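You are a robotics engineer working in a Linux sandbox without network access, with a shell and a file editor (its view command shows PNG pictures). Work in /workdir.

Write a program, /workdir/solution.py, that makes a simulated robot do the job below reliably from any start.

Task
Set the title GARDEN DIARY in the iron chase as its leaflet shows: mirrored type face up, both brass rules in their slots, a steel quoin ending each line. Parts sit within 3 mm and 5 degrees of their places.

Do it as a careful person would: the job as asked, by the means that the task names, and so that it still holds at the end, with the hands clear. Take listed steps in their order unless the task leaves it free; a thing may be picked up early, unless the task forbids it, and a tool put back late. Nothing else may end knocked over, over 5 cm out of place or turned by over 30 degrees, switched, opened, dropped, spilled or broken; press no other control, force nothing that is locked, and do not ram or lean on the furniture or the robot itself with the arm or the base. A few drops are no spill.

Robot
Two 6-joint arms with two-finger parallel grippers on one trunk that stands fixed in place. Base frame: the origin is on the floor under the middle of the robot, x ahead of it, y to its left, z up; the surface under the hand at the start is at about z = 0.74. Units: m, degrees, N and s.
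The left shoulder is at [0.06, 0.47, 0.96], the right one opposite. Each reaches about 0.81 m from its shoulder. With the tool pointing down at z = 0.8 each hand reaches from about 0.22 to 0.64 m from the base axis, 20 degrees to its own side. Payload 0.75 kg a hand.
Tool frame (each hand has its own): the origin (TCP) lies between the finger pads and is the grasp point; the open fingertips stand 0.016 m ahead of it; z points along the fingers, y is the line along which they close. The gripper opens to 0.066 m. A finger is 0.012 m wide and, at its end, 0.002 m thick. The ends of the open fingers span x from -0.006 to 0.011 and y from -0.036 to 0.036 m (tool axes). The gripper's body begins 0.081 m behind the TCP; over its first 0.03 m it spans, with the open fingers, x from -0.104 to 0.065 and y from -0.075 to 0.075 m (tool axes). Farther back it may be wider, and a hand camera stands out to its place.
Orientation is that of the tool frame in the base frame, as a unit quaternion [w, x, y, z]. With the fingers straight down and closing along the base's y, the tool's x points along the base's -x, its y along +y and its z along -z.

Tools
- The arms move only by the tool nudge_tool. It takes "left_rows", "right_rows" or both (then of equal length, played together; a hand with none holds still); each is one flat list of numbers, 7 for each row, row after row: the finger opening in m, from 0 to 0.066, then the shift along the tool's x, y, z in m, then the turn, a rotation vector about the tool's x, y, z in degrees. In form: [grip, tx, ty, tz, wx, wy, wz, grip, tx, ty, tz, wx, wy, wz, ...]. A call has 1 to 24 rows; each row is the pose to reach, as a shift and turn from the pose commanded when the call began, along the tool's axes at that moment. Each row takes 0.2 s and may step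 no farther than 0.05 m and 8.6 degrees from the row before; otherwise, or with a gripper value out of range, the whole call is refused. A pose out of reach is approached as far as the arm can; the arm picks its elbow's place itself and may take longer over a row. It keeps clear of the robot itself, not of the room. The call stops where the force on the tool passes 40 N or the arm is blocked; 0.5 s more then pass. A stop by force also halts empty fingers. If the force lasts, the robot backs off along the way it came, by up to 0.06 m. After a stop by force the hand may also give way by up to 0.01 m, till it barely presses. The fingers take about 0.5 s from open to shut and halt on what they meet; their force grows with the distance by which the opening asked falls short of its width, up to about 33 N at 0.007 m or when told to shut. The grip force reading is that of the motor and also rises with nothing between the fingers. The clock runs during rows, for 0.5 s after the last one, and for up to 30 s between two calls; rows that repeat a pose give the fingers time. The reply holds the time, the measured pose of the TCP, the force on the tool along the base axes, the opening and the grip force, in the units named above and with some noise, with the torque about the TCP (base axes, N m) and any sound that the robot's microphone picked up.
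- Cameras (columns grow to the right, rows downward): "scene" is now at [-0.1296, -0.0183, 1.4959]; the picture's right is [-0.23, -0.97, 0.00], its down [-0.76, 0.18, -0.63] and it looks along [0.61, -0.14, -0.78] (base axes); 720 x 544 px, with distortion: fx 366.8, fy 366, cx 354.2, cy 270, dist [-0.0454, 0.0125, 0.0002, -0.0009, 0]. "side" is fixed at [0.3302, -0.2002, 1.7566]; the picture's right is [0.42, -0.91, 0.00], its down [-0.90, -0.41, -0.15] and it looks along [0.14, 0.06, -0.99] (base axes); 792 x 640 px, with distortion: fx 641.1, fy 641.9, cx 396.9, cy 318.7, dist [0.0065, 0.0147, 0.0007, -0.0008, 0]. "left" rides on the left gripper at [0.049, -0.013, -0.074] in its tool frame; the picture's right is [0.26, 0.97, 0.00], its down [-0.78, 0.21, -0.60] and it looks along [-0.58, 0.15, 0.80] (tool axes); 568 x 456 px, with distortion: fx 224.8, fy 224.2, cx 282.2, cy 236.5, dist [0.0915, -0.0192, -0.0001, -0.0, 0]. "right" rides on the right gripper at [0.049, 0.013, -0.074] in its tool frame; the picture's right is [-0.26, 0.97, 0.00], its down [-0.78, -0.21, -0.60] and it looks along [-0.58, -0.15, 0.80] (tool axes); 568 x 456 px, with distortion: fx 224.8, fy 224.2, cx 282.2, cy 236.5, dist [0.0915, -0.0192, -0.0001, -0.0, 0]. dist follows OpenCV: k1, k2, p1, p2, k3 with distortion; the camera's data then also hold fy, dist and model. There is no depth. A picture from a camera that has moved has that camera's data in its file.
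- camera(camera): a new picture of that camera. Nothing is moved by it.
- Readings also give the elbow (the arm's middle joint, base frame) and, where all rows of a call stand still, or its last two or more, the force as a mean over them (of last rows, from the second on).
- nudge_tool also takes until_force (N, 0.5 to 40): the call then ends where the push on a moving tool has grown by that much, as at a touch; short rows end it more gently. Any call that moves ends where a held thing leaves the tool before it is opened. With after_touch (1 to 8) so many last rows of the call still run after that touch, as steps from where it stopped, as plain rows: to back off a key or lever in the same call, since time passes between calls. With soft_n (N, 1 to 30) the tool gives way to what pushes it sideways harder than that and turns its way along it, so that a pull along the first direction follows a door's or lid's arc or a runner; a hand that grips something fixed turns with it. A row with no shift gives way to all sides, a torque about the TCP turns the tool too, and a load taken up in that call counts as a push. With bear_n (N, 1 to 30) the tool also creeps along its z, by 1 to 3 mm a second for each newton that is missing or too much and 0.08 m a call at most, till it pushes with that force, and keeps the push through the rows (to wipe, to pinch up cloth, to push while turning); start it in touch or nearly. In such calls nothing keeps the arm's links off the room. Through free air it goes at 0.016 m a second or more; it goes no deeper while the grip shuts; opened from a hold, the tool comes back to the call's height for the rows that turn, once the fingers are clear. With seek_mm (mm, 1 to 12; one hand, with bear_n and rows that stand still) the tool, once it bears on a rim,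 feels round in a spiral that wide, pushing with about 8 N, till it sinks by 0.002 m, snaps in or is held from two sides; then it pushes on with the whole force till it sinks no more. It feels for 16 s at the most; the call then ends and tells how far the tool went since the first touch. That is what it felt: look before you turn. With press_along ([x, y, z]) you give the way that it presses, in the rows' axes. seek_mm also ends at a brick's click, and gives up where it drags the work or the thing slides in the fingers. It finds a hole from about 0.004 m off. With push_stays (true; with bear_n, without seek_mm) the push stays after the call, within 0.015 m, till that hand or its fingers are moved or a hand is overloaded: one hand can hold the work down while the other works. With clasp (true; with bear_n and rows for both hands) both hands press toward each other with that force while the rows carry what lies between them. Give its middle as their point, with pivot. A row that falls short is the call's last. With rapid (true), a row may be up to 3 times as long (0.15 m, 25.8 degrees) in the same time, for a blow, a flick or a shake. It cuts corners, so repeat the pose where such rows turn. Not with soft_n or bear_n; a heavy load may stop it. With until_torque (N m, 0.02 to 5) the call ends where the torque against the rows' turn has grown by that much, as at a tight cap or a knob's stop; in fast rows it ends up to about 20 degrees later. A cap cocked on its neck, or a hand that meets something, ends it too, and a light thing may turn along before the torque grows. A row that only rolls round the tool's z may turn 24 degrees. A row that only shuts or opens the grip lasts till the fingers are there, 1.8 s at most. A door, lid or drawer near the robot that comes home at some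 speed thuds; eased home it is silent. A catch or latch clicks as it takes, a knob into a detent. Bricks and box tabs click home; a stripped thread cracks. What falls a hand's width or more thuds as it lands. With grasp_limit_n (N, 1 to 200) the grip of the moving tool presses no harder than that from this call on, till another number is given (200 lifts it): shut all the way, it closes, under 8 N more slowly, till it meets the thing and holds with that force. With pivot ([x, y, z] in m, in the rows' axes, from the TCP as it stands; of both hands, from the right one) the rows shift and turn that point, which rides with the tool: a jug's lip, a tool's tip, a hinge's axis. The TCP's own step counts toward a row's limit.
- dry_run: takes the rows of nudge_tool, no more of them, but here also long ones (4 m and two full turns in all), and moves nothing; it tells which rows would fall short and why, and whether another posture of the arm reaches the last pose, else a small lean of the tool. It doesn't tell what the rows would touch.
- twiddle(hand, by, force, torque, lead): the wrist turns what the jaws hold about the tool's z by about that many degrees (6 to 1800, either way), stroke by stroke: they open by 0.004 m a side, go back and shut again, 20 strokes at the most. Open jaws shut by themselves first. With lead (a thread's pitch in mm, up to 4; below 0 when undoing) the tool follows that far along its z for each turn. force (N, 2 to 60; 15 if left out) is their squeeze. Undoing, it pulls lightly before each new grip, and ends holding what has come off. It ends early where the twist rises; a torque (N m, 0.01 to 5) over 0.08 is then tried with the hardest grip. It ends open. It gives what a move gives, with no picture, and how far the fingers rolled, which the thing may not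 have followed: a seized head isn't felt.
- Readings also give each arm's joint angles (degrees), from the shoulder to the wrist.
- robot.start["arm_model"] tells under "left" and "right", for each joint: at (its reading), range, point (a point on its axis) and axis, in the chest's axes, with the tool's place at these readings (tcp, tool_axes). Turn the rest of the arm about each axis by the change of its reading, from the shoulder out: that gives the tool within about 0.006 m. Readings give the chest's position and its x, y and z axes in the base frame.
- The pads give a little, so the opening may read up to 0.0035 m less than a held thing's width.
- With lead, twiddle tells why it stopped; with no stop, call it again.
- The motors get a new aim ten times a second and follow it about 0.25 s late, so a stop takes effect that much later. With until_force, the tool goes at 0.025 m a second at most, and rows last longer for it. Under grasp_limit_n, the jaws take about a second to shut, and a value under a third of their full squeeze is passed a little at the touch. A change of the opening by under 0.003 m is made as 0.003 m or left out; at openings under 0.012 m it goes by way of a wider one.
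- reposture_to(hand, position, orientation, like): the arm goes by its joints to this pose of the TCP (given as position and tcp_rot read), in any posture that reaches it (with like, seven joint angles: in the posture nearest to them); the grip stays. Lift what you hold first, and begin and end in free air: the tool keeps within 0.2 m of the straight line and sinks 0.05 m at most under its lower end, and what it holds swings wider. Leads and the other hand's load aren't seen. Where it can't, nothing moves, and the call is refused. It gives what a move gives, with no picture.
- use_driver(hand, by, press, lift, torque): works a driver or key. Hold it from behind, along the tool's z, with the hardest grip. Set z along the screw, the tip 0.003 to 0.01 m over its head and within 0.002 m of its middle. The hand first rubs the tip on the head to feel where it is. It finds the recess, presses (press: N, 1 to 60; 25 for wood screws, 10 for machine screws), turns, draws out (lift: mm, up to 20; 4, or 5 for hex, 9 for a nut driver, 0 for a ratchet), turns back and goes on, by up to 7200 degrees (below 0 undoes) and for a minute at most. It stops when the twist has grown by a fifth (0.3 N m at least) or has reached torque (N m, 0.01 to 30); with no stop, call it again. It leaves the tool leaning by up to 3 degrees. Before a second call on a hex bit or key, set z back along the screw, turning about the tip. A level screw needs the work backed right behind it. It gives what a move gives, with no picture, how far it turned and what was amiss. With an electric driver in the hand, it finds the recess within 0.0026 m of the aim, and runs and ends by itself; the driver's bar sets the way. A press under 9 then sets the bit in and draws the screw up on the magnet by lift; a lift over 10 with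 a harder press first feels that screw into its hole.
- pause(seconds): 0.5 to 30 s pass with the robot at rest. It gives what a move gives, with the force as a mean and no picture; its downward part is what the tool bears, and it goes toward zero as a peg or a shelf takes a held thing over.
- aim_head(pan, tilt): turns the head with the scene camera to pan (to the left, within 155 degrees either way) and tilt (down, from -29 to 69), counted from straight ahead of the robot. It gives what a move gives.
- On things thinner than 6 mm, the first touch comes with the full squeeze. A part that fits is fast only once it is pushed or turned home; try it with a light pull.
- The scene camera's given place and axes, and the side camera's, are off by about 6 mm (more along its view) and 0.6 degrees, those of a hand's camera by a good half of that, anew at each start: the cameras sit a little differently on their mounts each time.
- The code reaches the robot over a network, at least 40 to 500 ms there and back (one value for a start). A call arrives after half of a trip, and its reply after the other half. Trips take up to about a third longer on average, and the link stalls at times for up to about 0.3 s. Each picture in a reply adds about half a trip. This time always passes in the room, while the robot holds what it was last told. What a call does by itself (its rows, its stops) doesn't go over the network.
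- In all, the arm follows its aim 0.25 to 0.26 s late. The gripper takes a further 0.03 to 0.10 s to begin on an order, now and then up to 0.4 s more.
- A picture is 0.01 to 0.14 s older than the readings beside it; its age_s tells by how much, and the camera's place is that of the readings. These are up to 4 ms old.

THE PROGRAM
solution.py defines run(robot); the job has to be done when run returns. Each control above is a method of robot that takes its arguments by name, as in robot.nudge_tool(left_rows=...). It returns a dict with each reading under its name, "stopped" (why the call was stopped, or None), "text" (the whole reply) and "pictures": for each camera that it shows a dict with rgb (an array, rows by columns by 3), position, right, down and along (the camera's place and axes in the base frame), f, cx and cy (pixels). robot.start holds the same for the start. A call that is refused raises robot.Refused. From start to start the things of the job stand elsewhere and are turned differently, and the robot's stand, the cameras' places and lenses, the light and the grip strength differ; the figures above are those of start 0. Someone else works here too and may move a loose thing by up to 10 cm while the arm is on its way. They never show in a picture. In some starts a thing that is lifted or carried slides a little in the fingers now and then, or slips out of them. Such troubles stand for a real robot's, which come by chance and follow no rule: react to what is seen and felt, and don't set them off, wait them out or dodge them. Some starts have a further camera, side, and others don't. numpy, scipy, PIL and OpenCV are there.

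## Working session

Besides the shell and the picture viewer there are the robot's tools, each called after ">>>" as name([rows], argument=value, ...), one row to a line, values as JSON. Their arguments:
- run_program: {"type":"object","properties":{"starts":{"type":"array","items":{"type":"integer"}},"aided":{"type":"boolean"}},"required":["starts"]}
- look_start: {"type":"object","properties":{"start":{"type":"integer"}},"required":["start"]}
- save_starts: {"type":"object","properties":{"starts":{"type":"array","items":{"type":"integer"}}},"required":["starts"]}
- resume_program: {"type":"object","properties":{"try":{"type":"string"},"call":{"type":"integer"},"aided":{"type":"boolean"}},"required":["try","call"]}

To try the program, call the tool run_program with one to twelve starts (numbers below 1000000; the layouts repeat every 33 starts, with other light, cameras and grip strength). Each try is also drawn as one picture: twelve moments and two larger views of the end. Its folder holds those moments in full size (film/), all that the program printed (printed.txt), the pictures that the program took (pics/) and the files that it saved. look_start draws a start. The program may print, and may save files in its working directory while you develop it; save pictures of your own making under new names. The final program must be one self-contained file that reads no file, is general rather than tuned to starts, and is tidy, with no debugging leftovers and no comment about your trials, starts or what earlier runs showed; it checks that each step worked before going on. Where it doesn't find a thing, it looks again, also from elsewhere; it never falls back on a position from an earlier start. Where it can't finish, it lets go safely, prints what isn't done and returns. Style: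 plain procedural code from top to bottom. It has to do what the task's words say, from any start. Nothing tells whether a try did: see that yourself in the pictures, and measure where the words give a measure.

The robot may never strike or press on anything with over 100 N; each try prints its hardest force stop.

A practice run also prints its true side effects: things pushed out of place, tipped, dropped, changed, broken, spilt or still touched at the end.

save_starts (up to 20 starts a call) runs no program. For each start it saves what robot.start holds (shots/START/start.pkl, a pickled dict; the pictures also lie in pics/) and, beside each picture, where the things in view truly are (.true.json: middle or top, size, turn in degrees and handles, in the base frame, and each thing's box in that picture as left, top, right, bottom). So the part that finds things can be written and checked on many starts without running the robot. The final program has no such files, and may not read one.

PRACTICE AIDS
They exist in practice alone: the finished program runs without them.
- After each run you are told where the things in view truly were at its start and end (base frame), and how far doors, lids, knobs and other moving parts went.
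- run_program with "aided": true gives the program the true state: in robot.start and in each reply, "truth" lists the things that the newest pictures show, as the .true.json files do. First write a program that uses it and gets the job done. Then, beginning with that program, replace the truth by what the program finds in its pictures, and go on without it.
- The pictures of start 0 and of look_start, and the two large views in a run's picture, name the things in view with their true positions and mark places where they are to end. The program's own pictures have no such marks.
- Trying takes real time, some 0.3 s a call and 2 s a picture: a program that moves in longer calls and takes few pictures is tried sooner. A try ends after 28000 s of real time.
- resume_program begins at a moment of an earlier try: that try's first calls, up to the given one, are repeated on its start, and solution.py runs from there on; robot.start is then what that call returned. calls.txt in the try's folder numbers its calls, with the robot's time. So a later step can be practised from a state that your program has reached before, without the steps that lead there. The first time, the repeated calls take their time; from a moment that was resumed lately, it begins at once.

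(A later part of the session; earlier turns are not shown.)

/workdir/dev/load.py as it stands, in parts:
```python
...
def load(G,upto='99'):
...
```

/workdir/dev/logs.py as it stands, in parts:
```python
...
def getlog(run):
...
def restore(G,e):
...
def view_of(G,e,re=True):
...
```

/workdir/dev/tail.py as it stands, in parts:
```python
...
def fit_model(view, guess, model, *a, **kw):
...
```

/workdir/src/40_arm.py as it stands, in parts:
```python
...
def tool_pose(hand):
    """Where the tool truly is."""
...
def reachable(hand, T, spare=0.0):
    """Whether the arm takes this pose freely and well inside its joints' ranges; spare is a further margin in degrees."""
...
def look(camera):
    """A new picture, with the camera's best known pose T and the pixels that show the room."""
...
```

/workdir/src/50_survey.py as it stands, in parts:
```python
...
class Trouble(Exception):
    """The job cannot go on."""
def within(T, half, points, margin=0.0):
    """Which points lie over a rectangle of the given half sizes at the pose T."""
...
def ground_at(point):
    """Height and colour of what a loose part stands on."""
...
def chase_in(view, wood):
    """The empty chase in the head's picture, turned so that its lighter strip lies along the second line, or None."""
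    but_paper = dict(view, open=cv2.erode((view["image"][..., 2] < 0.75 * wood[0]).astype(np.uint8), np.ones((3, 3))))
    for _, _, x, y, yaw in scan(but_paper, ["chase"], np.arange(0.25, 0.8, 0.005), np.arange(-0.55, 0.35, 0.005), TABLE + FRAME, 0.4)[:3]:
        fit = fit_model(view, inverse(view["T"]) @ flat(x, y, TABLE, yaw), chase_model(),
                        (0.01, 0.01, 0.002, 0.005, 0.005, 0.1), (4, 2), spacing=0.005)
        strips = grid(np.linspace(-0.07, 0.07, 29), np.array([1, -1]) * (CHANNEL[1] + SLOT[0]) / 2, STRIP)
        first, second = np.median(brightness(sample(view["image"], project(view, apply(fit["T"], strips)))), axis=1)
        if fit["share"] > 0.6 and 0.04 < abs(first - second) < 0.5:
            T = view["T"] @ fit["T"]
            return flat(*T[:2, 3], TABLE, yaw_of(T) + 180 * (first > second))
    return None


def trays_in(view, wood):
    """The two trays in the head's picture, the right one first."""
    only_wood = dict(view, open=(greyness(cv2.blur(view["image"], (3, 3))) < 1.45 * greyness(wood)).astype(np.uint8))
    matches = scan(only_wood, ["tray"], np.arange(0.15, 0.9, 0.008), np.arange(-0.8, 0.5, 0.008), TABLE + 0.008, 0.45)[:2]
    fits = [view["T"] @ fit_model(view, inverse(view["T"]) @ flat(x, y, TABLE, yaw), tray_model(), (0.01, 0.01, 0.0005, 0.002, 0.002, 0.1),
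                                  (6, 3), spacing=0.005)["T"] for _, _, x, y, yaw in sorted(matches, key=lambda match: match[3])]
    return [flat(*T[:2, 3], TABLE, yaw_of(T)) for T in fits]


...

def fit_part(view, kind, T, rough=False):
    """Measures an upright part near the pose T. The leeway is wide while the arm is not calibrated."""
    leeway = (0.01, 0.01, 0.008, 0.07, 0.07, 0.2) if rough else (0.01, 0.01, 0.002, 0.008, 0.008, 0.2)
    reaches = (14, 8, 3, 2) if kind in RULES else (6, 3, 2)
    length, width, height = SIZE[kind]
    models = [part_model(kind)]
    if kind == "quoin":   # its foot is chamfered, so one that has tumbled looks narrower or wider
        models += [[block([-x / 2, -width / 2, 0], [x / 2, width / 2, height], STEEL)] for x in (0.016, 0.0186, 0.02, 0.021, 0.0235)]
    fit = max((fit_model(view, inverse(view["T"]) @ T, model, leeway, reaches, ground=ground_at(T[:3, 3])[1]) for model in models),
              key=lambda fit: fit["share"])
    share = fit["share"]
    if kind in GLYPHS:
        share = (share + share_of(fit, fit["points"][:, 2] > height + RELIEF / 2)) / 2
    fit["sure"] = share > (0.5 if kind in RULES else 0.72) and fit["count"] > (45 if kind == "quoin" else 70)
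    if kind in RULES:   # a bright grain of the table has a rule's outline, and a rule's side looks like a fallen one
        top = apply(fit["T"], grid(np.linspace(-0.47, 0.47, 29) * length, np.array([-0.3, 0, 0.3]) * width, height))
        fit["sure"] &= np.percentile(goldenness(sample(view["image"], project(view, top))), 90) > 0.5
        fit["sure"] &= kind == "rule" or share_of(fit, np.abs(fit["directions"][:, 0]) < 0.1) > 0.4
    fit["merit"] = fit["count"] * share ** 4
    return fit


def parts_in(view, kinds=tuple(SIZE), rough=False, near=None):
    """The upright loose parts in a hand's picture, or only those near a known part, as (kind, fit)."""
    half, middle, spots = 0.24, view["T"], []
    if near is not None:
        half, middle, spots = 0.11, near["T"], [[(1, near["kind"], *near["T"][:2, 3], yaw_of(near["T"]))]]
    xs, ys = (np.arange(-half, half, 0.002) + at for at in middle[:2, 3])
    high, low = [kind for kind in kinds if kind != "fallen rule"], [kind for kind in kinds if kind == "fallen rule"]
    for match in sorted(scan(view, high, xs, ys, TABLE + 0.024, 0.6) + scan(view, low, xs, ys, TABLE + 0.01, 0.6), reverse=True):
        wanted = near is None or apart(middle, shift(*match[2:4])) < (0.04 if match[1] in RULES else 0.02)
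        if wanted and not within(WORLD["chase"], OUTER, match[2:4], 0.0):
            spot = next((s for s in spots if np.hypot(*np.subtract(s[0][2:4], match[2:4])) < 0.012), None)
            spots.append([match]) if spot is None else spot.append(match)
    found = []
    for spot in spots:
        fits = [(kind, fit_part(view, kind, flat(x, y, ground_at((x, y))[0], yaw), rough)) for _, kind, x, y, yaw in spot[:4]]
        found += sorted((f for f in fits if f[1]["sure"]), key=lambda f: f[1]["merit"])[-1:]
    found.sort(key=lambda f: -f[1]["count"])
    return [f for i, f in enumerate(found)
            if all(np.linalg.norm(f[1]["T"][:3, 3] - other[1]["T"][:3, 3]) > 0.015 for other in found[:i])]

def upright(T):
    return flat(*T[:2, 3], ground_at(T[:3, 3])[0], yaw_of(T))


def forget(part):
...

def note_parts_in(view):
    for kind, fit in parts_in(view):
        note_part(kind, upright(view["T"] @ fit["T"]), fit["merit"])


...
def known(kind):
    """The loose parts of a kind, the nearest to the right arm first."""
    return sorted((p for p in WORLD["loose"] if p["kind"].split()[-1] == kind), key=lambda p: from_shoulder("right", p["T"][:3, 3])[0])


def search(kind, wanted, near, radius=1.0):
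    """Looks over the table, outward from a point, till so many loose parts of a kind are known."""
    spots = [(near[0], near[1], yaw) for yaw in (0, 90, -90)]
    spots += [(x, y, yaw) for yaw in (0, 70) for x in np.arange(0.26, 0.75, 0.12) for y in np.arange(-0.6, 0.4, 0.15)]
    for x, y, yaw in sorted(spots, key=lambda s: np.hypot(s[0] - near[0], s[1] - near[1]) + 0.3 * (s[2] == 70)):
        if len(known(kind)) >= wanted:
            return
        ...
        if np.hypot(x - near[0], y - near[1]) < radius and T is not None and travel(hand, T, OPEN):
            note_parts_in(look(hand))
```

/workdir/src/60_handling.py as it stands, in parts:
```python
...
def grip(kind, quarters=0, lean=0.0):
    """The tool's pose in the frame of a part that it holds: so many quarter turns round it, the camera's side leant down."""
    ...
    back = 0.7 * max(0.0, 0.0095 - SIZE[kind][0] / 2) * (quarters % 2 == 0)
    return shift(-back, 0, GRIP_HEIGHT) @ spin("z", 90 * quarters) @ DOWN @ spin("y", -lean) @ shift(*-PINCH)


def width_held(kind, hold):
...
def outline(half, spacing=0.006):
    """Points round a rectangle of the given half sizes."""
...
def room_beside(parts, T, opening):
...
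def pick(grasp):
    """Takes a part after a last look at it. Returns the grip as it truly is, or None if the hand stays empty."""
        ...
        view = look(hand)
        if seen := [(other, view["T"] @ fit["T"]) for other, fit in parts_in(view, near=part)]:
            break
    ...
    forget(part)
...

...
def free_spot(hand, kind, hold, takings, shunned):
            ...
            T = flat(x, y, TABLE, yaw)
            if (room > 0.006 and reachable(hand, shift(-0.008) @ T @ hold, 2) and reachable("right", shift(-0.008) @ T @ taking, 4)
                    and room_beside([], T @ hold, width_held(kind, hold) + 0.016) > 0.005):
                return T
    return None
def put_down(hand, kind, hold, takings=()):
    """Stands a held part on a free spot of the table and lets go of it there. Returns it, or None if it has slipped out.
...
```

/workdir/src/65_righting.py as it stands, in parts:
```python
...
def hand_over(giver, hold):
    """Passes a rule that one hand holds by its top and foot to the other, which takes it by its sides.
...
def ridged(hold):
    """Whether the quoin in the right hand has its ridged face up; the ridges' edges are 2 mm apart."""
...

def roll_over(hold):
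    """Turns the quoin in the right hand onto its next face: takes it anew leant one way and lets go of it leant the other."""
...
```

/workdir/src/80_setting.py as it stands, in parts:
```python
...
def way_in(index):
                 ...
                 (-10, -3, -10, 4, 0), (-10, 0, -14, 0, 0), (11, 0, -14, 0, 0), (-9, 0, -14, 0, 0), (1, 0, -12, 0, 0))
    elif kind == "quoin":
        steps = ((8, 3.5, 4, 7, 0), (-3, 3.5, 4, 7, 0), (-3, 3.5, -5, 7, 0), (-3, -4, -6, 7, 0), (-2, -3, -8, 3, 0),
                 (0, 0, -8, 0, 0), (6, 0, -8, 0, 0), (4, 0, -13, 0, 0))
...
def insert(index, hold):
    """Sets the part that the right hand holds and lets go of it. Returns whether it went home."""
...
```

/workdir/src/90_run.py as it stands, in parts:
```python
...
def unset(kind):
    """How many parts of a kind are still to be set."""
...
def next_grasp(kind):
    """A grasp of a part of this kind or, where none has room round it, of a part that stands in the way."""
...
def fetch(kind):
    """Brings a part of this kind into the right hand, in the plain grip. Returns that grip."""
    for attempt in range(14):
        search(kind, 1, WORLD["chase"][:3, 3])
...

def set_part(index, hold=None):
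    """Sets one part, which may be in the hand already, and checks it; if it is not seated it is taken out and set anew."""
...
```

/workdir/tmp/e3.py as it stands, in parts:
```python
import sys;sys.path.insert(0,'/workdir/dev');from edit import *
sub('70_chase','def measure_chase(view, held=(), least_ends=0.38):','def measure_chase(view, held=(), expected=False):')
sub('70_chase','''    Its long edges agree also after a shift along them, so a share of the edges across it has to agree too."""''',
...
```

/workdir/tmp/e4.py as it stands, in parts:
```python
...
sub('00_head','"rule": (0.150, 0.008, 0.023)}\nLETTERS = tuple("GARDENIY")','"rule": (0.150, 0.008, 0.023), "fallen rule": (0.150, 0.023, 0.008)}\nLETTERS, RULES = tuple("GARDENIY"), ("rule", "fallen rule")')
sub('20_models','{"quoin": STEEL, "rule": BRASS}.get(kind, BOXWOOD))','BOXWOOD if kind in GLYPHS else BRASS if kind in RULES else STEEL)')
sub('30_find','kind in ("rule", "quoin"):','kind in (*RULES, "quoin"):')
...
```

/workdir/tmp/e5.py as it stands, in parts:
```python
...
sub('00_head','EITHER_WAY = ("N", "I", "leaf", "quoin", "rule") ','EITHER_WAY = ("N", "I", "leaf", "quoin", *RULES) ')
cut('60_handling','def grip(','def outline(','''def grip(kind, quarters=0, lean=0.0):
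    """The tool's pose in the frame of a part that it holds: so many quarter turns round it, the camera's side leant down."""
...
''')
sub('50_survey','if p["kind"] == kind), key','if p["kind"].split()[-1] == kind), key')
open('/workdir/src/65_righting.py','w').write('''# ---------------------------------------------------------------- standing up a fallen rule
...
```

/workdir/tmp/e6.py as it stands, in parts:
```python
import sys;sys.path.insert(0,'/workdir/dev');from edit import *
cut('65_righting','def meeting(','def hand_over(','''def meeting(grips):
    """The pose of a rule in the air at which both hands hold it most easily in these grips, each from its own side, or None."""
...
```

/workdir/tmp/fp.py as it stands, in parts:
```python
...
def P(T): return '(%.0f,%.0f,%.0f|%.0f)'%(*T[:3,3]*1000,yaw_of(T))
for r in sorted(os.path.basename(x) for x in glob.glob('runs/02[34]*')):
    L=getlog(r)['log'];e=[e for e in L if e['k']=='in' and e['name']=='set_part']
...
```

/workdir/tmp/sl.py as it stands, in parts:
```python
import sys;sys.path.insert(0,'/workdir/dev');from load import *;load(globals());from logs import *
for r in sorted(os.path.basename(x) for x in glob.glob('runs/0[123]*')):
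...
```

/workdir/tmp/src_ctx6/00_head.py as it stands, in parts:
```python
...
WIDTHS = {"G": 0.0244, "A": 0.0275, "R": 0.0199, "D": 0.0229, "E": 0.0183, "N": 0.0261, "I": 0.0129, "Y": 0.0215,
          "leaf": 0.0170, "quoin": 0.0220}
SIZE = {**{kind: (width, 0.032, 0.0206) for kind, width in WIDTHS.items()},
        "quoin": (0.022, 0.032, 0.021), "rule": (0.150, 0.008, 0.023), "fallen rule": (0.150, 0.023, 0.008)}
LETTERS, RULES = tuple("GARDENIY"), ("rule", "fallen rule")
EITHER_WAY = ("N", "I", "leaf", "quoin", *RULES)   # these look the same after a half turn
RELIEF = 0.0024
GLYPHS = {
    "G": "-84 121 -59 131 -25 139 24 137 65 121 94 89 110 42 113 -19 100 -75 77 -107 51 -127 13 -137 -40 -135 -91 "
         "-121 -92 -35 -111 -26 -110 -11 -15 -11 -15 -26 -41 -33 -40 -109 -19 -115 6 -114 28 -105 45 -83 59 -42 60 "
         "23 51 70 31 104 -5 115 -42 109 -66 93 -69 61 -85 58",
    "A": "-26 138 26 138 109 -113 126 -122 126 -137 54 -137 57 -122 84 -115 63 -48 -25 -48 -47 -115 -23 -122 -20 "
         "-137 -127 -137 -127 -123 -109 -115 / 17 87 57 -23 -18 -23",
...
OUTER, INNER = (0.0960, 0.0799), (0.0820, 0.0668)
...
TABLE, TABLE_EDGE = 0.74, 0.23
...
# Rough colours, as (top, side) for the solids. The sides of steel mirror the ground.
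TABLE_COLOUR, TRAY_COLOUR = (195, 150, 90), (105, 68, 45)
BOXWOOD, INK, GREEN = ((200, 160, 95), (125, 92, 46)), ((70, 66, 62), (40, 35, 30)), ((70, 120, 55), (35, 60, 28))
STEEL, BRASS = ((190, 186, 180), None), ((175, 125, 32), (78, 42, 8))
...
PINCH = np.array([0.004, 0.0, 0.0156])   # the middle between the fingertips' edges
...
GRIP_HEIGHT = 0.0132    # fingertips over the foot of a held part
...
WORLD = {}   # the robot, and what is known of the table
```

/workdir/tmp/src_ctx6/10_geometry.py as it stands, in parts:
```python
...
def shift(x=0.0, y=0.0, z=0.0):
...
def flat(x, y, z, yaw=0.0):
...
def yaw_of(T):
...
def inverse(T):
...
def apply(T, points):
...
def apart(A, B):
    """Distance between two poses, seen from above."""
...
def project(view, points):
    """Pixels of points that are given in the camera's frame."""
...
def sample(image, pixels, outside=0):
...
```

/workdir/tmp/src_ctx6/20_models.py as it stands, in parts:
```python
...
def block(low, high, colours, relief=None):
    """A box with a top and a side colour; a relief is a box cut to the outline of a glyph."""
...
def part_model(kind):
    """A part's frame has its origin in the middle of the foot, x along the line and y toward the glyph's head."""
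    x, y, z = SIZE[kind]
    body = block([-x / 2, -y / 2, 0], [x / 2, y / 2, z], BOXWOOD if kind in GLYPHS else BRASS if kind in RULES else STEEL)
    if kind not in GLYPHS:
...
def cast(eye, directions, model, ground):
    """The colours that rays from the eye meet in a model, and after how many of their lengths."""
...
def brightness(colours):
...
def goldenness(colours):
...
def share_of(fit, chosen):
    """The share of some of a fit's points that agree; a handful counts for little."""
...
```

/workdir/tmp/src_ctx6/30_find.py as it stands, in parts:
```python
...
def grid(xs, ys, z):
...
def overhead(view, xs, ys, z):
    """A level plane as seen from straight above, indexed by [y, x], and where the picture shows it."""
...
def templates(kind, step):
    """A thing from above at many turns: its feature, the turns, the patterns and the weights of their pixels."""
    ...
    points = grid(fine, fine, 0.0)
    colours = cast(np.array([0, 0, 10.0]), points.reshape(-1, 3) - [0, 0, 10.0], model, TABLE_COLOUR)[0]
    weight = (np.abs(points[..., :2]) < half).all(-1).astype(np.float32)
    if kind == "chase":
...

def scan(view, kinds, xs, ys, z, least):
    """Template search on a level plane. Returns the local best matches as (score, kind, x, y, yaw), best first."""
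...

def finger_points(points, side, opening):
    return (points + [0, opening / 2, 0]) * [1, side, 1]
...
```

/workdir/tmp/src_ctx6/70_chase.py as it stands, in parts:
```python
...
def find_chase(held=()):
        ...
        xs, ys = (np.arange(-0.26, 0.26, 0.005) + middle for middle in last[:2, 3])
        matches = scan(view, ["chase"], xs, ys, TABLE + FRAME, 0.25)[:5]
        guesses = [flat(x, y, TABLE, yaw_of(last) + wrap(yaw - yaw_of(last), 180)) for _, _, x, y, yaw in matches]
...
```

View /workdir/tmp/a.png

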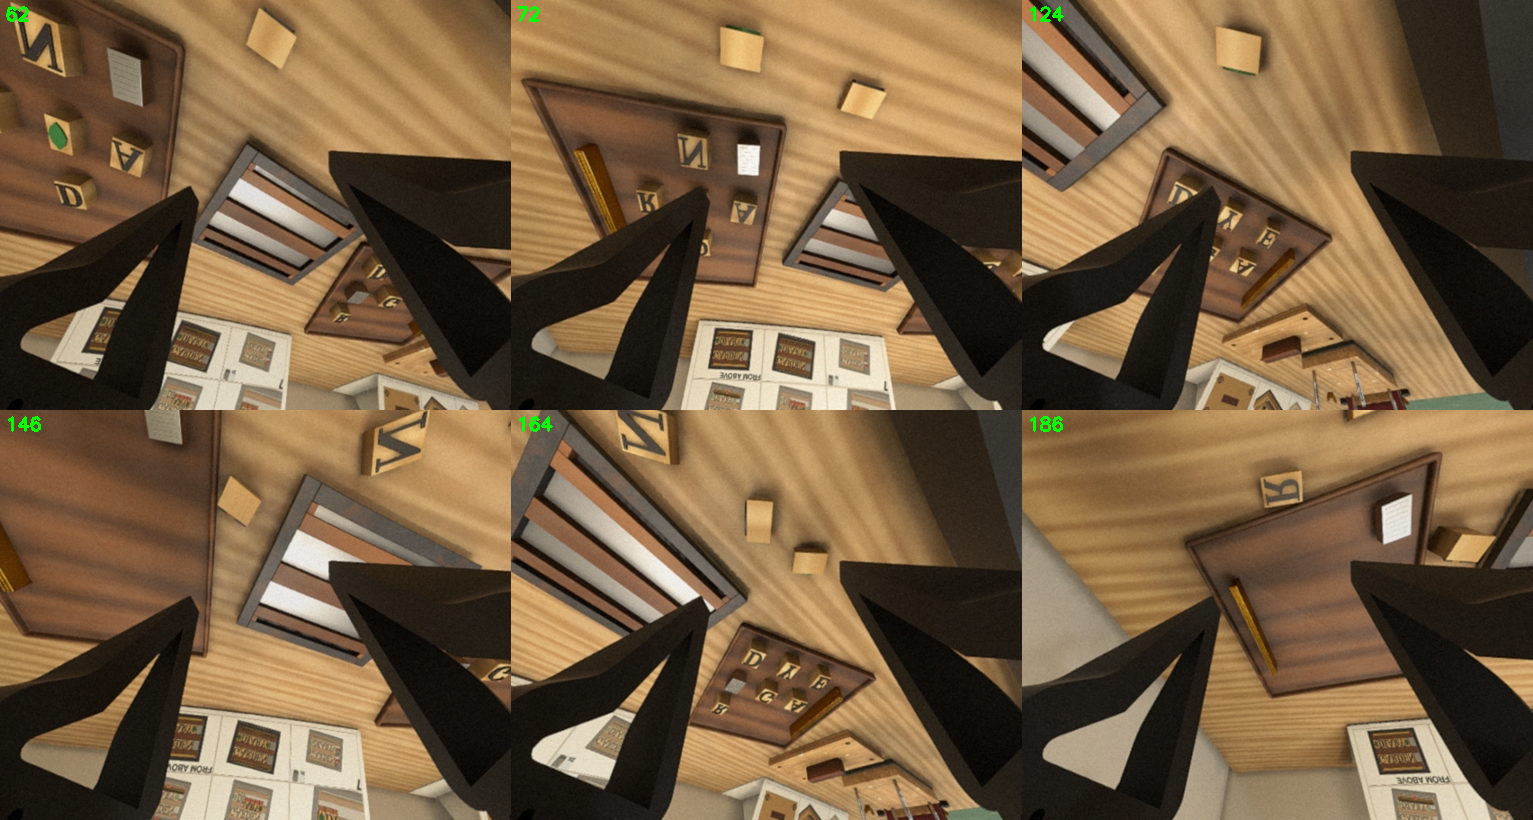

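```bash
cd /workdir && export OPENBLAS_NUM_THREADS=1 && cp -r src tmp/src_030 && python3 - <<'E'
import sys;sys.path.insert(0,'/workdir/dev');from edit import *
cut('00_head','SIZE = {','RELIEF = ','''RULES = {"rule": (0.150, 0.008, 0.023), "fallen rule": (0.150, 0.023, 0.008)}
TUMBLED = {f"{how} {kind}": size for kind, width in WIDTHS.items() if kind != "quoin" for how, size in (
    ("fallen", (0.0206, 0.032, width)), ("upended", (0.0206, width, 0.032)), ("overturned", (width, 0.032, 0.023)))}
SIZE = {**{kind: (width, 0.032, 0.0206) for kind, width in WIDTHS.items()}, "quoin": (0.022, 0.032, 0.021), **RULES, **TUMBLED}
LETTERS = tuple("GARDENIY")
EITHER_WAY = ("N", "I", "leaf", "quoin", *RULES, *TUMBLED)   # these look the same after a half turn
''')
sub('20_models','BOXWOOD if kind in GLYPHS else BRASS if kind in RULES else STEEL)','STEEL if kind == "quoin" else BRASS if kind in RULES else BOXWOOD)')
sub('30_find','''    elif kind == "quoin":
''','''    elif kind in TUMBLED:
        model, feature, rim, turns = part_model(kind), brightness, 0.005, np.arange(0, 180, 7.5)
    elif kind == "quoin":
''')
sub('30_find','''    colours = cast(np.array([0, 0, 10.0]), points.reshape(-1, 3) - [0, 0, 10.0], model, TABLE_COLOUR)[0]
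''','''    colours = cast(np.array([0, 0, 10.0]), points.reshape(-1, 3) - [0, 0, 10.0], model, SHADE if kind in TUMBLED else TABLE_COLOUR)[0]
''')
sub('00_head','TABLE_COLOUR, TRAY_COLOUR = (195, 150, 90), (105, 68, 45)','TABLE_COLOUR, TRAY_COLOUR, SHADE = (195, 150, 90), (105, 68, 45), (115, 85, 48)')
cut('30_find','def scan(','def finger_points','''def scan(view, kind, xs, ys, z, least):
    """Template search on a level plane. Returns the local best matches as (score, kind, x, y, yaw), best first."""
    feature, turns, patterns, weights = templates(kind, round(xs[1] - xs[0], 5))
    colours, shown = overhead(view, xs, ys, z)
    if not shown.any():
        return []
    image = feature(colours)
    image = np.where(shown, image - np.median(image[shown]), 0).astype(np.float32)
    size = int(round(patterns.shape[1] ** 0.5))
    if kind in GLYPHS:
        shown &= cv2.blur(image ** 2, (size // 2, size // 2)) - cv2.blur(image, (size // 2, size // 2)) ** 2 > 0.1 ** 2
    elif kind in TUMBLED:
        shown &= image > cv2.blur(image, (size, size)) + 0.02
    elif kind in SIZE:
        shown &= image > 0.18
    rows, columns = np.nonzero(shown)
    windows = np.lib.stride_tricks.sliding_window_view(np.pad(image, size // 2), (size, size))
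    best, which, area = np.zeros(image.shape), np.zeros(image.shape, int), weights.sum(1)
    for first in range(0, len(rows), 1000):
        at = rows[first:first + 1000], columns[first:first + 1000]
        patches = windows[at].reshape(len(at[0]), -1)
        variance = patches ** 2 @ weights.T - (patches @ weights.T) ** 2 / area
        score = patches @ patterns.T / np.sqrt(np.maximum(variance, 0) + area * 0.03 ** 2)
        best[at], which[at] = score.max(1), score.argmax(1)
    peaks = np.argwhere((best > least) & (best == maximum_filter(best, max(5, size // 3))))
    return sorted(((best[i, j], kind, xs[j], ys[i], turns[which[i, j]]) for i, j in peaks), reverse=True)


''')
sub('50_survey','scan(but_paper, ["chase"],','scan(but_paper, "chase",')
sub('50_survey','scan(only_wood, ["tray"],','scan(only_wood, "tray",')
sub('70_chase','scan(view, ["chase"],','scan(view, "chase",')
cut('50_survey','def fit_part(','def upright(','''def fit_part(view, kind, T, rough=False):
    """Measures a loose part near the pose T. The leeway is wide while the arm is not calibrated."""
    leeway = (0.01, 0.01, 0.008, 0.07, 0.07, 0.2) if rough else (0.01, 0.01, 0.002, 0.008, 0.008, 0.2)
    reaches = (14, 8, 3, 2) if kind in RULES else (6, 3, 2)
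    ground = SHADE if kind in TUMBLED else ground_at(T[:3, 3])[1]
    length, width, height = SIZE[kind]
    models = [part_model(kind)]
    if kind == "quoin":   # its foot is chamfered, so one that has tumbled looks narrower or wider
        models += [[block([-x / 2, -width / 2, 0], [x / 2, width / 2, height], STEEL)] for x in (0.016, 0.0186, 0.02, 0.021, 0.0235)]
    fit = max((fit_model(view, inverse(view["T"]) @ T, model, leeway, reaches, ground=ground) for model in models),
              key=lambda fit: fit["share"])
    share = fit["share"]
    if kind in GLYPHS:
        share = (share + share_of(fit, fit["points"][:, 2] > height + RELIEF / 2)) / 2
    fit["sure"] = share > (0.5 if kind in RULES else 0.72) and fit["count"] > (70 if kind in (*GLYPHS, *RULES) else 45 if kind == "quoin" else 35)
    top = grid(np.linspace(-0.45, 0.45, 29) * length, np.array([-0.3, 0, 0.3]) * width, height)
    top = sample(view["image"], project(view, apply(fit["T"], top)))
    if kind in RULES:   # a bright grain of the table has a rule's outline, and a rule's side looks like a fallen one
        fit["sure"] &= np.percentile(goldenness(top), 90) > 0.5
        fit["sure"] &= kind == "rule" or share_of(fit, np.abs(fit["directions"][:, 0]) < 0.1) > 0.4
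    if kind in TUMBLED:
        fit["top"] = np.percentile(goldenness(top), 10), np.std(brightness(top))
        fit["sure"] &= np.percentile(goldenness(top), 10) > 0.18 and np.std(brightness(top)) < 0.12
    fit["merit"] = fit["count"] * share ** 4
    return fit


def family(kind):
    """What a part is, however it lies."""
    return kind.split()[-1]


def kinds_with(sought):
    """The kinds of part that are always looked for, and the sought one also as a plain block, as it looks once it has tumbled."""
    return [kind for kind in SIZE if kind not in TUMBLED or family(kind) == sought]


def parts_in(view, kinds, rough=False, near=None):
    """The loose parts in a hand's picture, or only those near a known part, as (kind, fit)."""
    half, middle, spots = 0.24, view["T"], []
    if near is not None:
        half, middle, spots = 0.11, near["T"], [[(1, near["kind"], *near["T"][:2, 3], yaw_of(near["T"]))]]
    xs, ys = (np.arange(-half, half, 0.002) + at for at in middle[:2, 3])
    matches = [match for kind in kinds for match in scan(view, kind, xs, ys, TABLE + SIZE[kind][2] + 0.003, 0.7 if kind in GLYPHS else 0.6)]
    for match in sorted(matches, reverse=True):
        wanted = near is None or apart(middle, shift(*match[2:4])) < (0.04 if match[1] in RULES else 0.02)
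        if wanted and not within(WORLD["chase"], OUTER, match[2:4], 0.0):
            spot = next((s for s in spots if np.hypot(*np.subtract(s[0][2:4], match[2:4])) < 0.012), None)
            spots.append([match]) if spot is None else spot.append(match)
    found = []
    for spot in spots:
        tried = [match for match in spot if match[1] not in TUMBLED][:4] + [match for match in spot if match[1] in TUMBLED][:4]
        fits = [(kind, fit_part(view, kind, flat(x, y, ground_at((x, y))[0], yaw), rough)) for _, kind, x, y, yaw in tried]
        found += sorted((f for f in fits if f[1]["sure"]), key=lambda f: f[1]["merit"])[-1:]
    found.sort(key=lambda f: -f[1]["count"])
    return [f for i, f in enumerate(found)
            if all(np.linalg.norm(f[1]["T"][:3, 3] - other[1]["T"][:3, 3]) > 0.015 for other in found[:i])]


''')
sub('50_survey','''def note_parts_in(view):
    for kind, fit in parts_in(view):''','''def note_parts_in(view, sought=None):
    for kind, fit in parts_in(view, kinds_with(sought)):''')
sub('50_survey','if p["kind"].split()[-1] == kind)','if family(p["kind"]) == kind)')
sub('50_survey','note_parts_in(look(hand))','note_parts_in(look(hand), kind)')
sub('60_handling','parts_in(view, near=part)','parts_in(view, kinds_with(family(kind)), near=part)')
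sub('60_handling','        note_parts_in(view)\n','        note_parts_in(view, family(kind))\n')
sub('60_handling','''    return shift(-back, 0, GRIP_HEIGHT) @''','''    return shift(-back, 0, min(GRIP_HEIGHT, SIZE[kind][2] - 0.0074)) @''')
E
cat > tmp/tt.py <<'E'
import sys;sys.path.insert(0,'/workdir/dev');from load import *;load(globals());from logs import *
L=getlog('032')
TR={'I':(.252,-.272),'leaf':(.245,-.376),'leaf2':(.268,-.043),'A':(.359,-.293),'D':(.277,-.106)}
for e in [e for e in L['log'] if e['k']=='view' and e['n']>=62]:
    restore(globals(),e);v=view_of(globals(),e);out=[]
    t=time.time()
    for s in ('I','leaf','A','D'):
        for k,f in parts_in(v,[k for k in TUMBLED if family(k)==s]):
            p=(v['T']@f['T'])[:3,3];w=min(TR,key=lambda a:np.hypot(*(p[:2]-TR[a]-[.006,0])))
            out.append('%s@%s %.2f/%d g%.2f s%.2f z%.0f'%(k[:2]+k.split()[1],w if np.hypot(*(p[:2]-TR[w]-[.006,0]))<0.02 else (p*1000).round(),f['share'],f['count'],*f['top'],p[2]*1000-740))
    print(e['n'],'%.1fs'%(time.time()-t),'; '.join(out))
E
python3 tmp/tt.py
```

```text
62 1.2s faI@I 0.86/94 g0.33 s0.04 z3; ovI@[465. -56. 739.] 0.74/43 g0.28 s0.02 z-1; faleaf@I 0.87/100 g0.33 s0.04 z-0; faD@I 0.85/105 g0.33 s0.04 z-5
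65 0.6s 
72 2.5s faI@leaf 0.97/102 g0.34 s0.02 z1; faI@I 1.00/97 g0.32 s0.03 z2; ovI@[ 481. -583.  741.] 0.72/39 g0.33 s0.02 z1; faleaf@I 1.00/99 g0.32 s0.03 z-1; faleaf@leaf 0.85/94 g0.33 s0.03 z2; faA@leaf 0.77/95 g0.34 s0.03 z-5; faA@I 0.84/87 g0.31 s0.02 z-6; faD@I 0.98/100 g0.31 s0.03 z-5; faD@leaf 0.83/99 g0.33 s0.03 z-3
75 1.1s faI@leaf 1.00/72 g0.34 s0.02 z3; ovI@[ 335. -548.  740.] 0.72/47 g0.33 s0.04 z-0; faleaf@leaf 0.96/69 g0.34 s0.02 z-1; faD@leaf 0.76/55 g0.34 s0.02 z-3
83 1.8s ovI@[467. -55. 739.] 0.78/45 g0.29 s0.01 z-1
86 1.3s 
94 1.1s 
97 0.7s 
104 1.9s ovI@[ 490. -545.  740.] 0.77/46 g0.33 s0.02 z0
106 0.8s 
113 1.1s 
116 1.0s 
124 2.0s faI@leaf2 0.73/57 g0.33 s0.03 z3; faleaf@leaf2 0.81/63 g0.32 s0.03 z0
127 0.9s faI@I 1.00/71 g0.36 s0.04 z1; faleaf@I 1.00/71 g0.36 s0.04 z-3; faleaf@leaf 0.97/69 g0.35 s0.03 z-1; upleaf@[ 262. -244.  742.] 0.78/40 g0.35 s0.04 z2; upleaf@[ 255. -342.  743.] 0.74/37 g0.35 s0.04 z3; faD@I 1.00/71 g0.36 s0.04 z-8; faD@leaf 0.76/53 g0.35 s0.04 z-3
135 1.4s ovleaf@[ 507. -267.  739.] 0.82/45 g0.30 s0.02 z-1
138 0.9s faI@I 1.00/61 g0.35 s0.04 z1; faleaf@I 1.00/61 g0.35 s0.04 z-3; faD@I 0.74/45 g0.35 s0.04 z-4
146 1.2s ovI@[ 535. -275.  739.] 0.74/46 g0.28 s0.03 z-1; ovI@[ 573. -291.  745.] 0.81/42 g0.28 s0.02 z5; ovleaf@[ 513. -278.  738.] 0.73/53 g0.28 s0.02 z-2; ovleaf@[ 558. -275.  738.] 0.72/49 g0.29 s0.02 z-2; upA@A 0.97/68 g0.34 s0.02 z-1
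148 0.8s 
155 1.8s upA@A 1.00/51 g0.32 s0.02 z-0
157 0.6s ovA@[436. -52. 740.] 0.76/59 g0.28 s0.03 z-0
164 1.3s faI@D 0.97/77 g0.32 s0.04 z8; faI@leaf2 0.90/65 g0.33 s0.03 z2; faleaf@D 0.97/77 g0.31 s0.04 z5; faleaf@leaf2 0.88/63 g0.33 s0.03 z-0; faA@D 0.99/77 g0.31 s0.04 z-3; faA@[454. -32. 740.] 0.75/36 g0.28 s0.06 z0; faD@D 0.99/78 g0.31 s0.04 z0; faD@leaf2 0.85/60 g0.33 s0.03 z-3
167 0.9s ovleaf@[ 171. -229.  739.] 0.72/47 g0.20 s0.03 z-1
177 1.7s ovI@[466. -55. 739.] 0.74/43 g0.29 s0.02 z-1; upA@A 0.97/62 g0.34 s0.03 z-1; ovA@[ 473. -278.  741.] 0.75/59 g0.29 s0.08 z1; upD@A 0.72/42 g0.36 s0.02 z1
179 0.8s 
186 1.7s ovA@A 1.00/46 g0.27 s0.11 z3
```

```bash
cd /workdir && export OPENBLAS_NUM_THREADS=1 && python3 - <<'E'
import sys;sys.path.insert(0,'/workdir/dev');from edit import *
cut('50_survey','''    fit["sure"] = share > (0.5''','''    fit["merit"] = fit["count"]''','''    top = grid(np.linspace(-0.47, 0.47, 29) * length, np.array([-0.3, 0, 0.3]) * width, height)
    top = sample(view["image"], project(view, apply(fit["T"], top)))
    ends = share_of(fit, np.abs(fit["directions"][:, 0]) < 0.1)
    if kind in RULES:   # a bright grain of the table has a rule's outline, and a rule's side looks like a fallen one
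        fit["sure"] = share > 0.5 and fit["count"] > 70 and np.percentile(goldenness(top), 90) > 0.5 and (kind == "rule" or ends > 0.4)
    elif kind in TUMBLED:
        fit["sure"] = share > 0.84 and fit["count"] > 40 and np.median(goldenness(top)) > 0.18 and np.std(brightness(top)) < 0.1
    else:
        fit["sure"] = share > 0.72 and fit["count"] > (45 if kind == "quoin" else 70)
''')
sub('50_survey','''    ends = share_of(fit, np.abs(fit["directions"][:, 0]) < 0.1)
    if kind in RULES:   # a bright grain of the table has a rule's outline, and a rule's side looks like a fallen one
''','''    if kind in RULES:   # a bright grain of the table has a rule's outline, and a rule's side looks like a fallen one
        ends = share_of(fit, np.abs(fit["directions"][:, 0]) < 0.1)
''')
cut('65_righting','def roll_over(',None,'''def roll_over(kind, hold):
    """Turns the block in the right hand onto its next face: takes it anew leant one way and lets go of it leant the other."""
    leant = grip(kind, 0, 44)
    part = put_down("right", kind, hold, [leant])
    if part and pick(dict(hand="right", part=part, hold=leant, T=part["T"] @ leant, opening=SIZE[kind][1] + 0.018)) is not None:
        put_down("right", kind, shift(z=GRIP_HEIGHT - apply(leant, PINCH)[2]) @ grip(kind, 0, -31))
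''')
sub('60_handling','''            if (room > 0.006 and reachable(hand, shift(-0.008) @ T @ hold, 2) and reachable("right", shift(-0.008) @ T @ taking, 4)
                    and room_beside([], T @ hold, width_held(kind, hold) + 0.016) > 0.005):
''','''            if (room > 0.006 and reachable(hand, shift(-0.008) @ T @ hold, 2) and reachable("right", shift(-0.008) @ T @ taking, 4)
                    and all(room_beside([], T @ way, width_held(kind, way) + 0.016) > 0.005 for way in (hold, taking))):
''')
cut('90_run','''    for attempt in range(14):''','''def set_part(''','''    for attempt in range(24):
        search(kind, 1, WORLD["chase"][:3, 3])
        grasp = next_grasp(kind)
        if grasp is None and (attempt > 3 or not known(kind)):
            raise Trouble(f"no {kind} was found within reach")
        if grasp is None:
            doubtful = known(kind)[0]
            forget(doubtful)
            search(kind, unset(kind), doubtful["T"][:3, 3], 0.25)
            continue
        hand, taken = grasp["hand"], grasp["part"]["kind"]
        hold = pick(grasp)
        if hold is not None and taken == "fallen rule":
            (hand, hold), taken = hand_over(hand, hold), "rule"
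        elif hold is not None and grasp["plain"] and family(taken) == kind:
            if taken not in TUMBLED and (kind != "quoin" or ridged(hold)):
                return hold
            hold = roll_over(taken, hold)
        if hold is not None:
            put_down(hand, taken, hold)
        search(family(taken), unset(family(taken)), tool_pose(hand)[:3, 3], 0.25)
    raise Trouble(f"no {kind} could be taken")


''')
sub('90_run','''            hold = roll_over(taken, hold)
''','''            roll_over(taken, hold)
            hold = None
''')
E
cat > tmp/tf.py <<'E'
# false tumbled sightings in ordinary views, and unchanged last looks
import sys;sys.path.insert(0,'/workdir/dev');from load import *;load(globals());from logs import *
rng=np.random.default_rng(0);N=0
for r in sys.argv[1:]:
    L=getlog(r)['log'];near=None
    for e in L:
        if e['k']=='in' and e['name']=='pick': near=e['a'][0]['part']
        if e['k']=='out' and e['name']=='pick': near=None
        if e['k']!='view' or e['v']['camera']=='scene' or e['n']<36: continue
        restore(globals(),e);v=view_of(globals(),e)
        if near is not None:
            s=parts_in(v,kinds_with(family(near['kind'])),near=near)
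            if not s or s[0][0]!=near['kind']: print(r,e['n'],'last look',near['kind'],s and s[0][0])
        elif rng.random()<0.3:
            N+=1;fam=rng.choice(list(GLYPHS))
            for k,f in parts_in(v,[k for k in TUMBLED if family(k) in (fam,'I')]): print(r,e['n'],k,(v['T']@f['T'])[:3,3]*1000,'%.2f/%d'%(f['share'],f['count']))
print(N)
E
(python3 tmp/tf.py 030_start200 030_start203 030_start204 030_start205 030_start206 030_start207 > tmp/o1.txt &  python3 tmp/tf.py 030_start208 030_start209 030_start218 030_start220 030_start226 > tmp/o2.txt; wait); cat tmp/o1.txt tmp/o2.txt
```

```text
030_start200 142 last look E []
030_start200 144 last look E []
030_start207 63 overturned R [494.58   5.89 739.77] 0.87/41
107
030_start208 261 last look R []
030_start208 396 last look quoin []
030_start208 398 last look quoin []
030_start208 401 last look quoin []
030_start208 403 last look quoin []
030_start209 212 last look D []
030_start209 214 last look D []
030_start218 238 last look I []
030_start218 240 last look I []
030_start226 65 last look G []
030_start226 67 last look G []
101
```

```bash
cd /workdir && export OPENBLAS_NUM_THREADS=1 && cat > tmp/ll.py <<'E'
import sys;sys.path.insert(0,'/workdir/dev');from load import *;load(globals());from logs import *
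ims=[]
for a in sys.argv[1:]:
    r,n=a.split(':');n=int(n);L=getlog(r)['log']
    for e in L:
        if e['k']=='in' and e['name']=='pick': near=e['a'][0]['part']
        if e['k']=='view' and e['n']==n: break
    restore(globals(),e);v=view_of(globals(),e);im=v['rgb'][:,:,::-1].copy()
    for p in project(v,apply(inverse(v['T'])@near['T'],outline(np.array(SIZE[near['kind']])/2,0.004)+[0,0,SIZE[near['kind']][2]])): cv2.circle(im,tuple(p.round().astype(int).tolist()),1,(0,0,255),-1)
    im=im[:300,100:480];cv2.putText(im,a[-7:]+near['kind'],(5,20),0,.6,(0,255,0),2);ims.append(im)
    print(a,[(f['what'],round(f['share'],2),f['count']) for f in L if f['k']=='fit' and f['n']==n][:3])
while len(ims)%4: ims.append(ims[0]*0)
cv2.imwrite('tmp/a.png',np.vstack([np.hstack(ims[k:k+4]) for k in range(0,len(ims),4)]))
E
python3 tmp/ll.py 030_start200:142 030_start208:261 030_start208:396 030_start208:403 030_start209:212 030_start218:238 030_start226:65 030_start208:401 | sed 's/np.float64//g'
```

```text
030_start200:142 [('E', (0.06), 14)]
030_start208:261 [('R', (0.14), 30), ('R', (0.65), 135), ('I', (0.45), 69)]
030_start208:396 [('22x32', (0.0), 0), ('16x32', (0.0), 0), ('19x32', (0.0), 0)]
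030_start208:403 [('22x32', (0.26), 22), ('16x32', (0.32), 22), ('19x32', (0.23), 22)]
030_start209:212 [('D', (0.0), 0)]
030_start218:238 [('I', (0.0), 0)]
030_start226:65 [('G', (0.0), 0)]
030_start208:401 [('22x32', (0.28), 22), ('16x32', (0.33), 22), ('19x32', (0.29), 22)]
```

View /workdir/tmp/a.png

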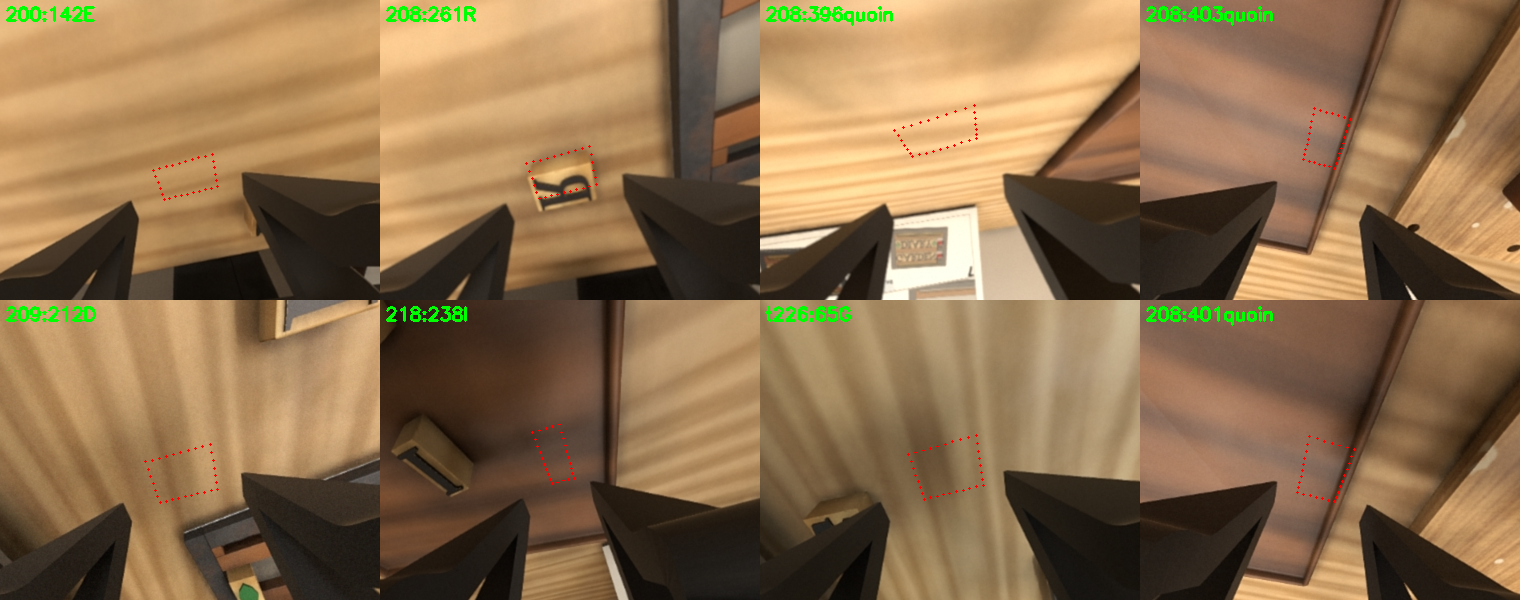

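```bash
cd /workdir && export OPENBLAS_NUM_THREADS=1 && sed -i "s#runs/02\[34\]\*#runs/030*#" tmp/fp.py && python3 tmp/fp.py; cat > tmp/fq.py <<'E'
# all quoin sightings in survey views
import sys;sys.path.insert(0,'/workdir/dev');from load import *;load(globals());from logs import *
ims=[];T=[]
for r in sorted(os.path.basename(x) for a in sys.argv[1:] for x in glob.glob('runs/%s*'%a)):
    L=getlog(r)['log'];s=[e for e in L if e['k']=='in' and e['name']=='set_part']
    if not s: continue
    s=s[0];true=sorted([p for p in s['world']['loose'] if p['kind']=='quoin'],key=lambda p:-p['merit'])[:2]
    for e in L:
        if e['k']!='view' or e['v']['camera']=='scene' or e['n']>36: continue
        restore(globals(),s);v=view_of(globals(),e)
        for k,f in parts_in(v,['quoin']):
            P=v['T']@f['T'];ok=min(apart(P,p['T']) for p in true)<0.02
            top=sample(v['image'],project(v,apply(f['T'],grid(np.linspace(-.007,.007,9),np.linspace(-.013,.013,9),0.021))))
            row=(f['share'],f['count'],np.percentile(goldenness(top),90),np.ptp(f['points'][:,0])*1000,f['T'][2,3]*1000,(P[2,3]-ground_at(P[:3,3])[0])*1000)
            if ok: T.append(row)
            else:
                print(r,e['n'],P[:3,3]*1000,np.array(row));c=project(v,f['T'][:3,3]).astype(int);im=np.pad(v['rgb'],((60,60),(60,60),(0,0)))[c[1]:c[1]+120,c[0]:c[0]+120,::-1]
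                ims.append(cv2.resize(im,None,fx=2,fy=2))
print(len(T));print(np.percentile(T,[0,2,10,50,90,98,100],axis=0))
if ims: cv2.imwrite('tmp/a.png',np.hstack(ims[:7]))
E
python3 tmp/fq.py 030
```

```text
200 17 [] missing [] extra []
203 18 [('quoin', '(464,-97,740|-1)', 16)] missing [] extra ['quoin']
204 17 [] missing [] extra []
205 17 [] missing [] extra []
206 17 [] missing [] extra []
207 17 [] missing [] extra []
208 19 [('quoin', '(598,-28,740|-170)', 22)] missing [] extra ['quoin']
209 17 [] missing [] extra []
218 17 [] missing [] extra []
220 17 [] missing [] extra []
226 17 [] missing [] extra []
030_start200 7 [666.58  87.68 741.68] [  0.76  53.     0.3   21.   245.03  -2.32]
030_start203 7 [540.89  52.54 742.52] [  0.94  65.     0.32  20.   206.19  -1.48]
030_start203 19 [540.95  54.5  740.88] [  0.86  59.     0.29  20.   174.36  -3.12]
030_start203 36 [548.99 -98.68 741.43] [  0.73  53.     0.11  23.5  218.92   1.43]
030_start204 7 [456.18 128.26 743.18] [  0.88  85.     0.24  23.5  204.46  -0.82]
030_start204 7 [529.09  79.23 744.95] [  0.9   63.     0.27  21.   209.31   0.95]
030_start204 9 [472.62 -21.49 737.78] [  0.72  49.     0.11  18.6  289.52  -2.22]
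030_start204 13 [528.34  78.81 745.38] [  0.75  51.     0.28  20.   235.22   1.38]
030_start204 15 [528.66  79.99 743.92] [  0.96  51.     0.25  18.6  248.29  -0.08]
030_start204 34 [ 600.43 -303.59  745.29] [  0.79  52.     0.31  18.6  226.87   1.29]
030_start204 36 [556.74 -21.35 740.49] [  0.73  55.     0.12  22.   231.97   0.49]
030_start204 36 [500.79 -20.69 744.15] [  0.72  55.     0.11  23.5  199.03   4.15]
030_start204 36 [454.23 125.23 746.03] [  0.74  53.     0.33  23.5  260.41   2.03]
030_start204 36 [526.66  75.55 744.83] [  0.79  50.     0.3   20.   271.45   0.83]
030_start205 7 [437.27 -24.72 741.95] [  0.73  47.     0.14  16.   323.9    1.95]
030_start205 9 [569.13 -39.18 741.71] [  0.73  47.     0.11  16.   305.79   1.71]
030_start206 7 [455.04 108.7  742.94] [  0.76  74.     0.22  23.5  202.56  -1.06]
030_start206 7 [523.19  53.12 743.29] [  0.79  52.     0.24  18.6  210.42  -0.71]
030_start206 19 [523.73  53.11 742.76] [  1.    84.     0.18  20.   165.53  -1.24]
030_start207 9 [423.02 -82.41 740.1 ] [  0.79  72.     0.13  18.6  301.81   0.1 ]
030_start208 9 [597.59 -27.55 740.69] [  0.78  62.     0.08  18.6  310.43   0.69]
030_start208 13 [631.01 277.34 738.23] [  0.81  46.     0.15  18.6  165.64  -5.77]
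030_start209 7 [582.66  87.47 743.91] [  0.79  52.     0.28  18.6  225.25  -0.09]
030_start226 13 [598.94  41.35 745.01] [  0.74  50.     0.28  20.   235.6    1.01]
84
[[  0.73  49.     0.    22.   134.08  -2.52]
 [  0.79  54.32   0.    22.   143.36  -1.83]
 [  0.91  59.     0.01  22.   166.3   -0.95]
 [  0.99  71.     0.07  22.   209.79   0.76]
 [  1.    77.     0.13  23.5  245.64   3.61]
 [  1.    84.68   0.16  23.5  258.95   4.96]
 [  1.    92.     0.17  23.5  267.19   5.67]]
```

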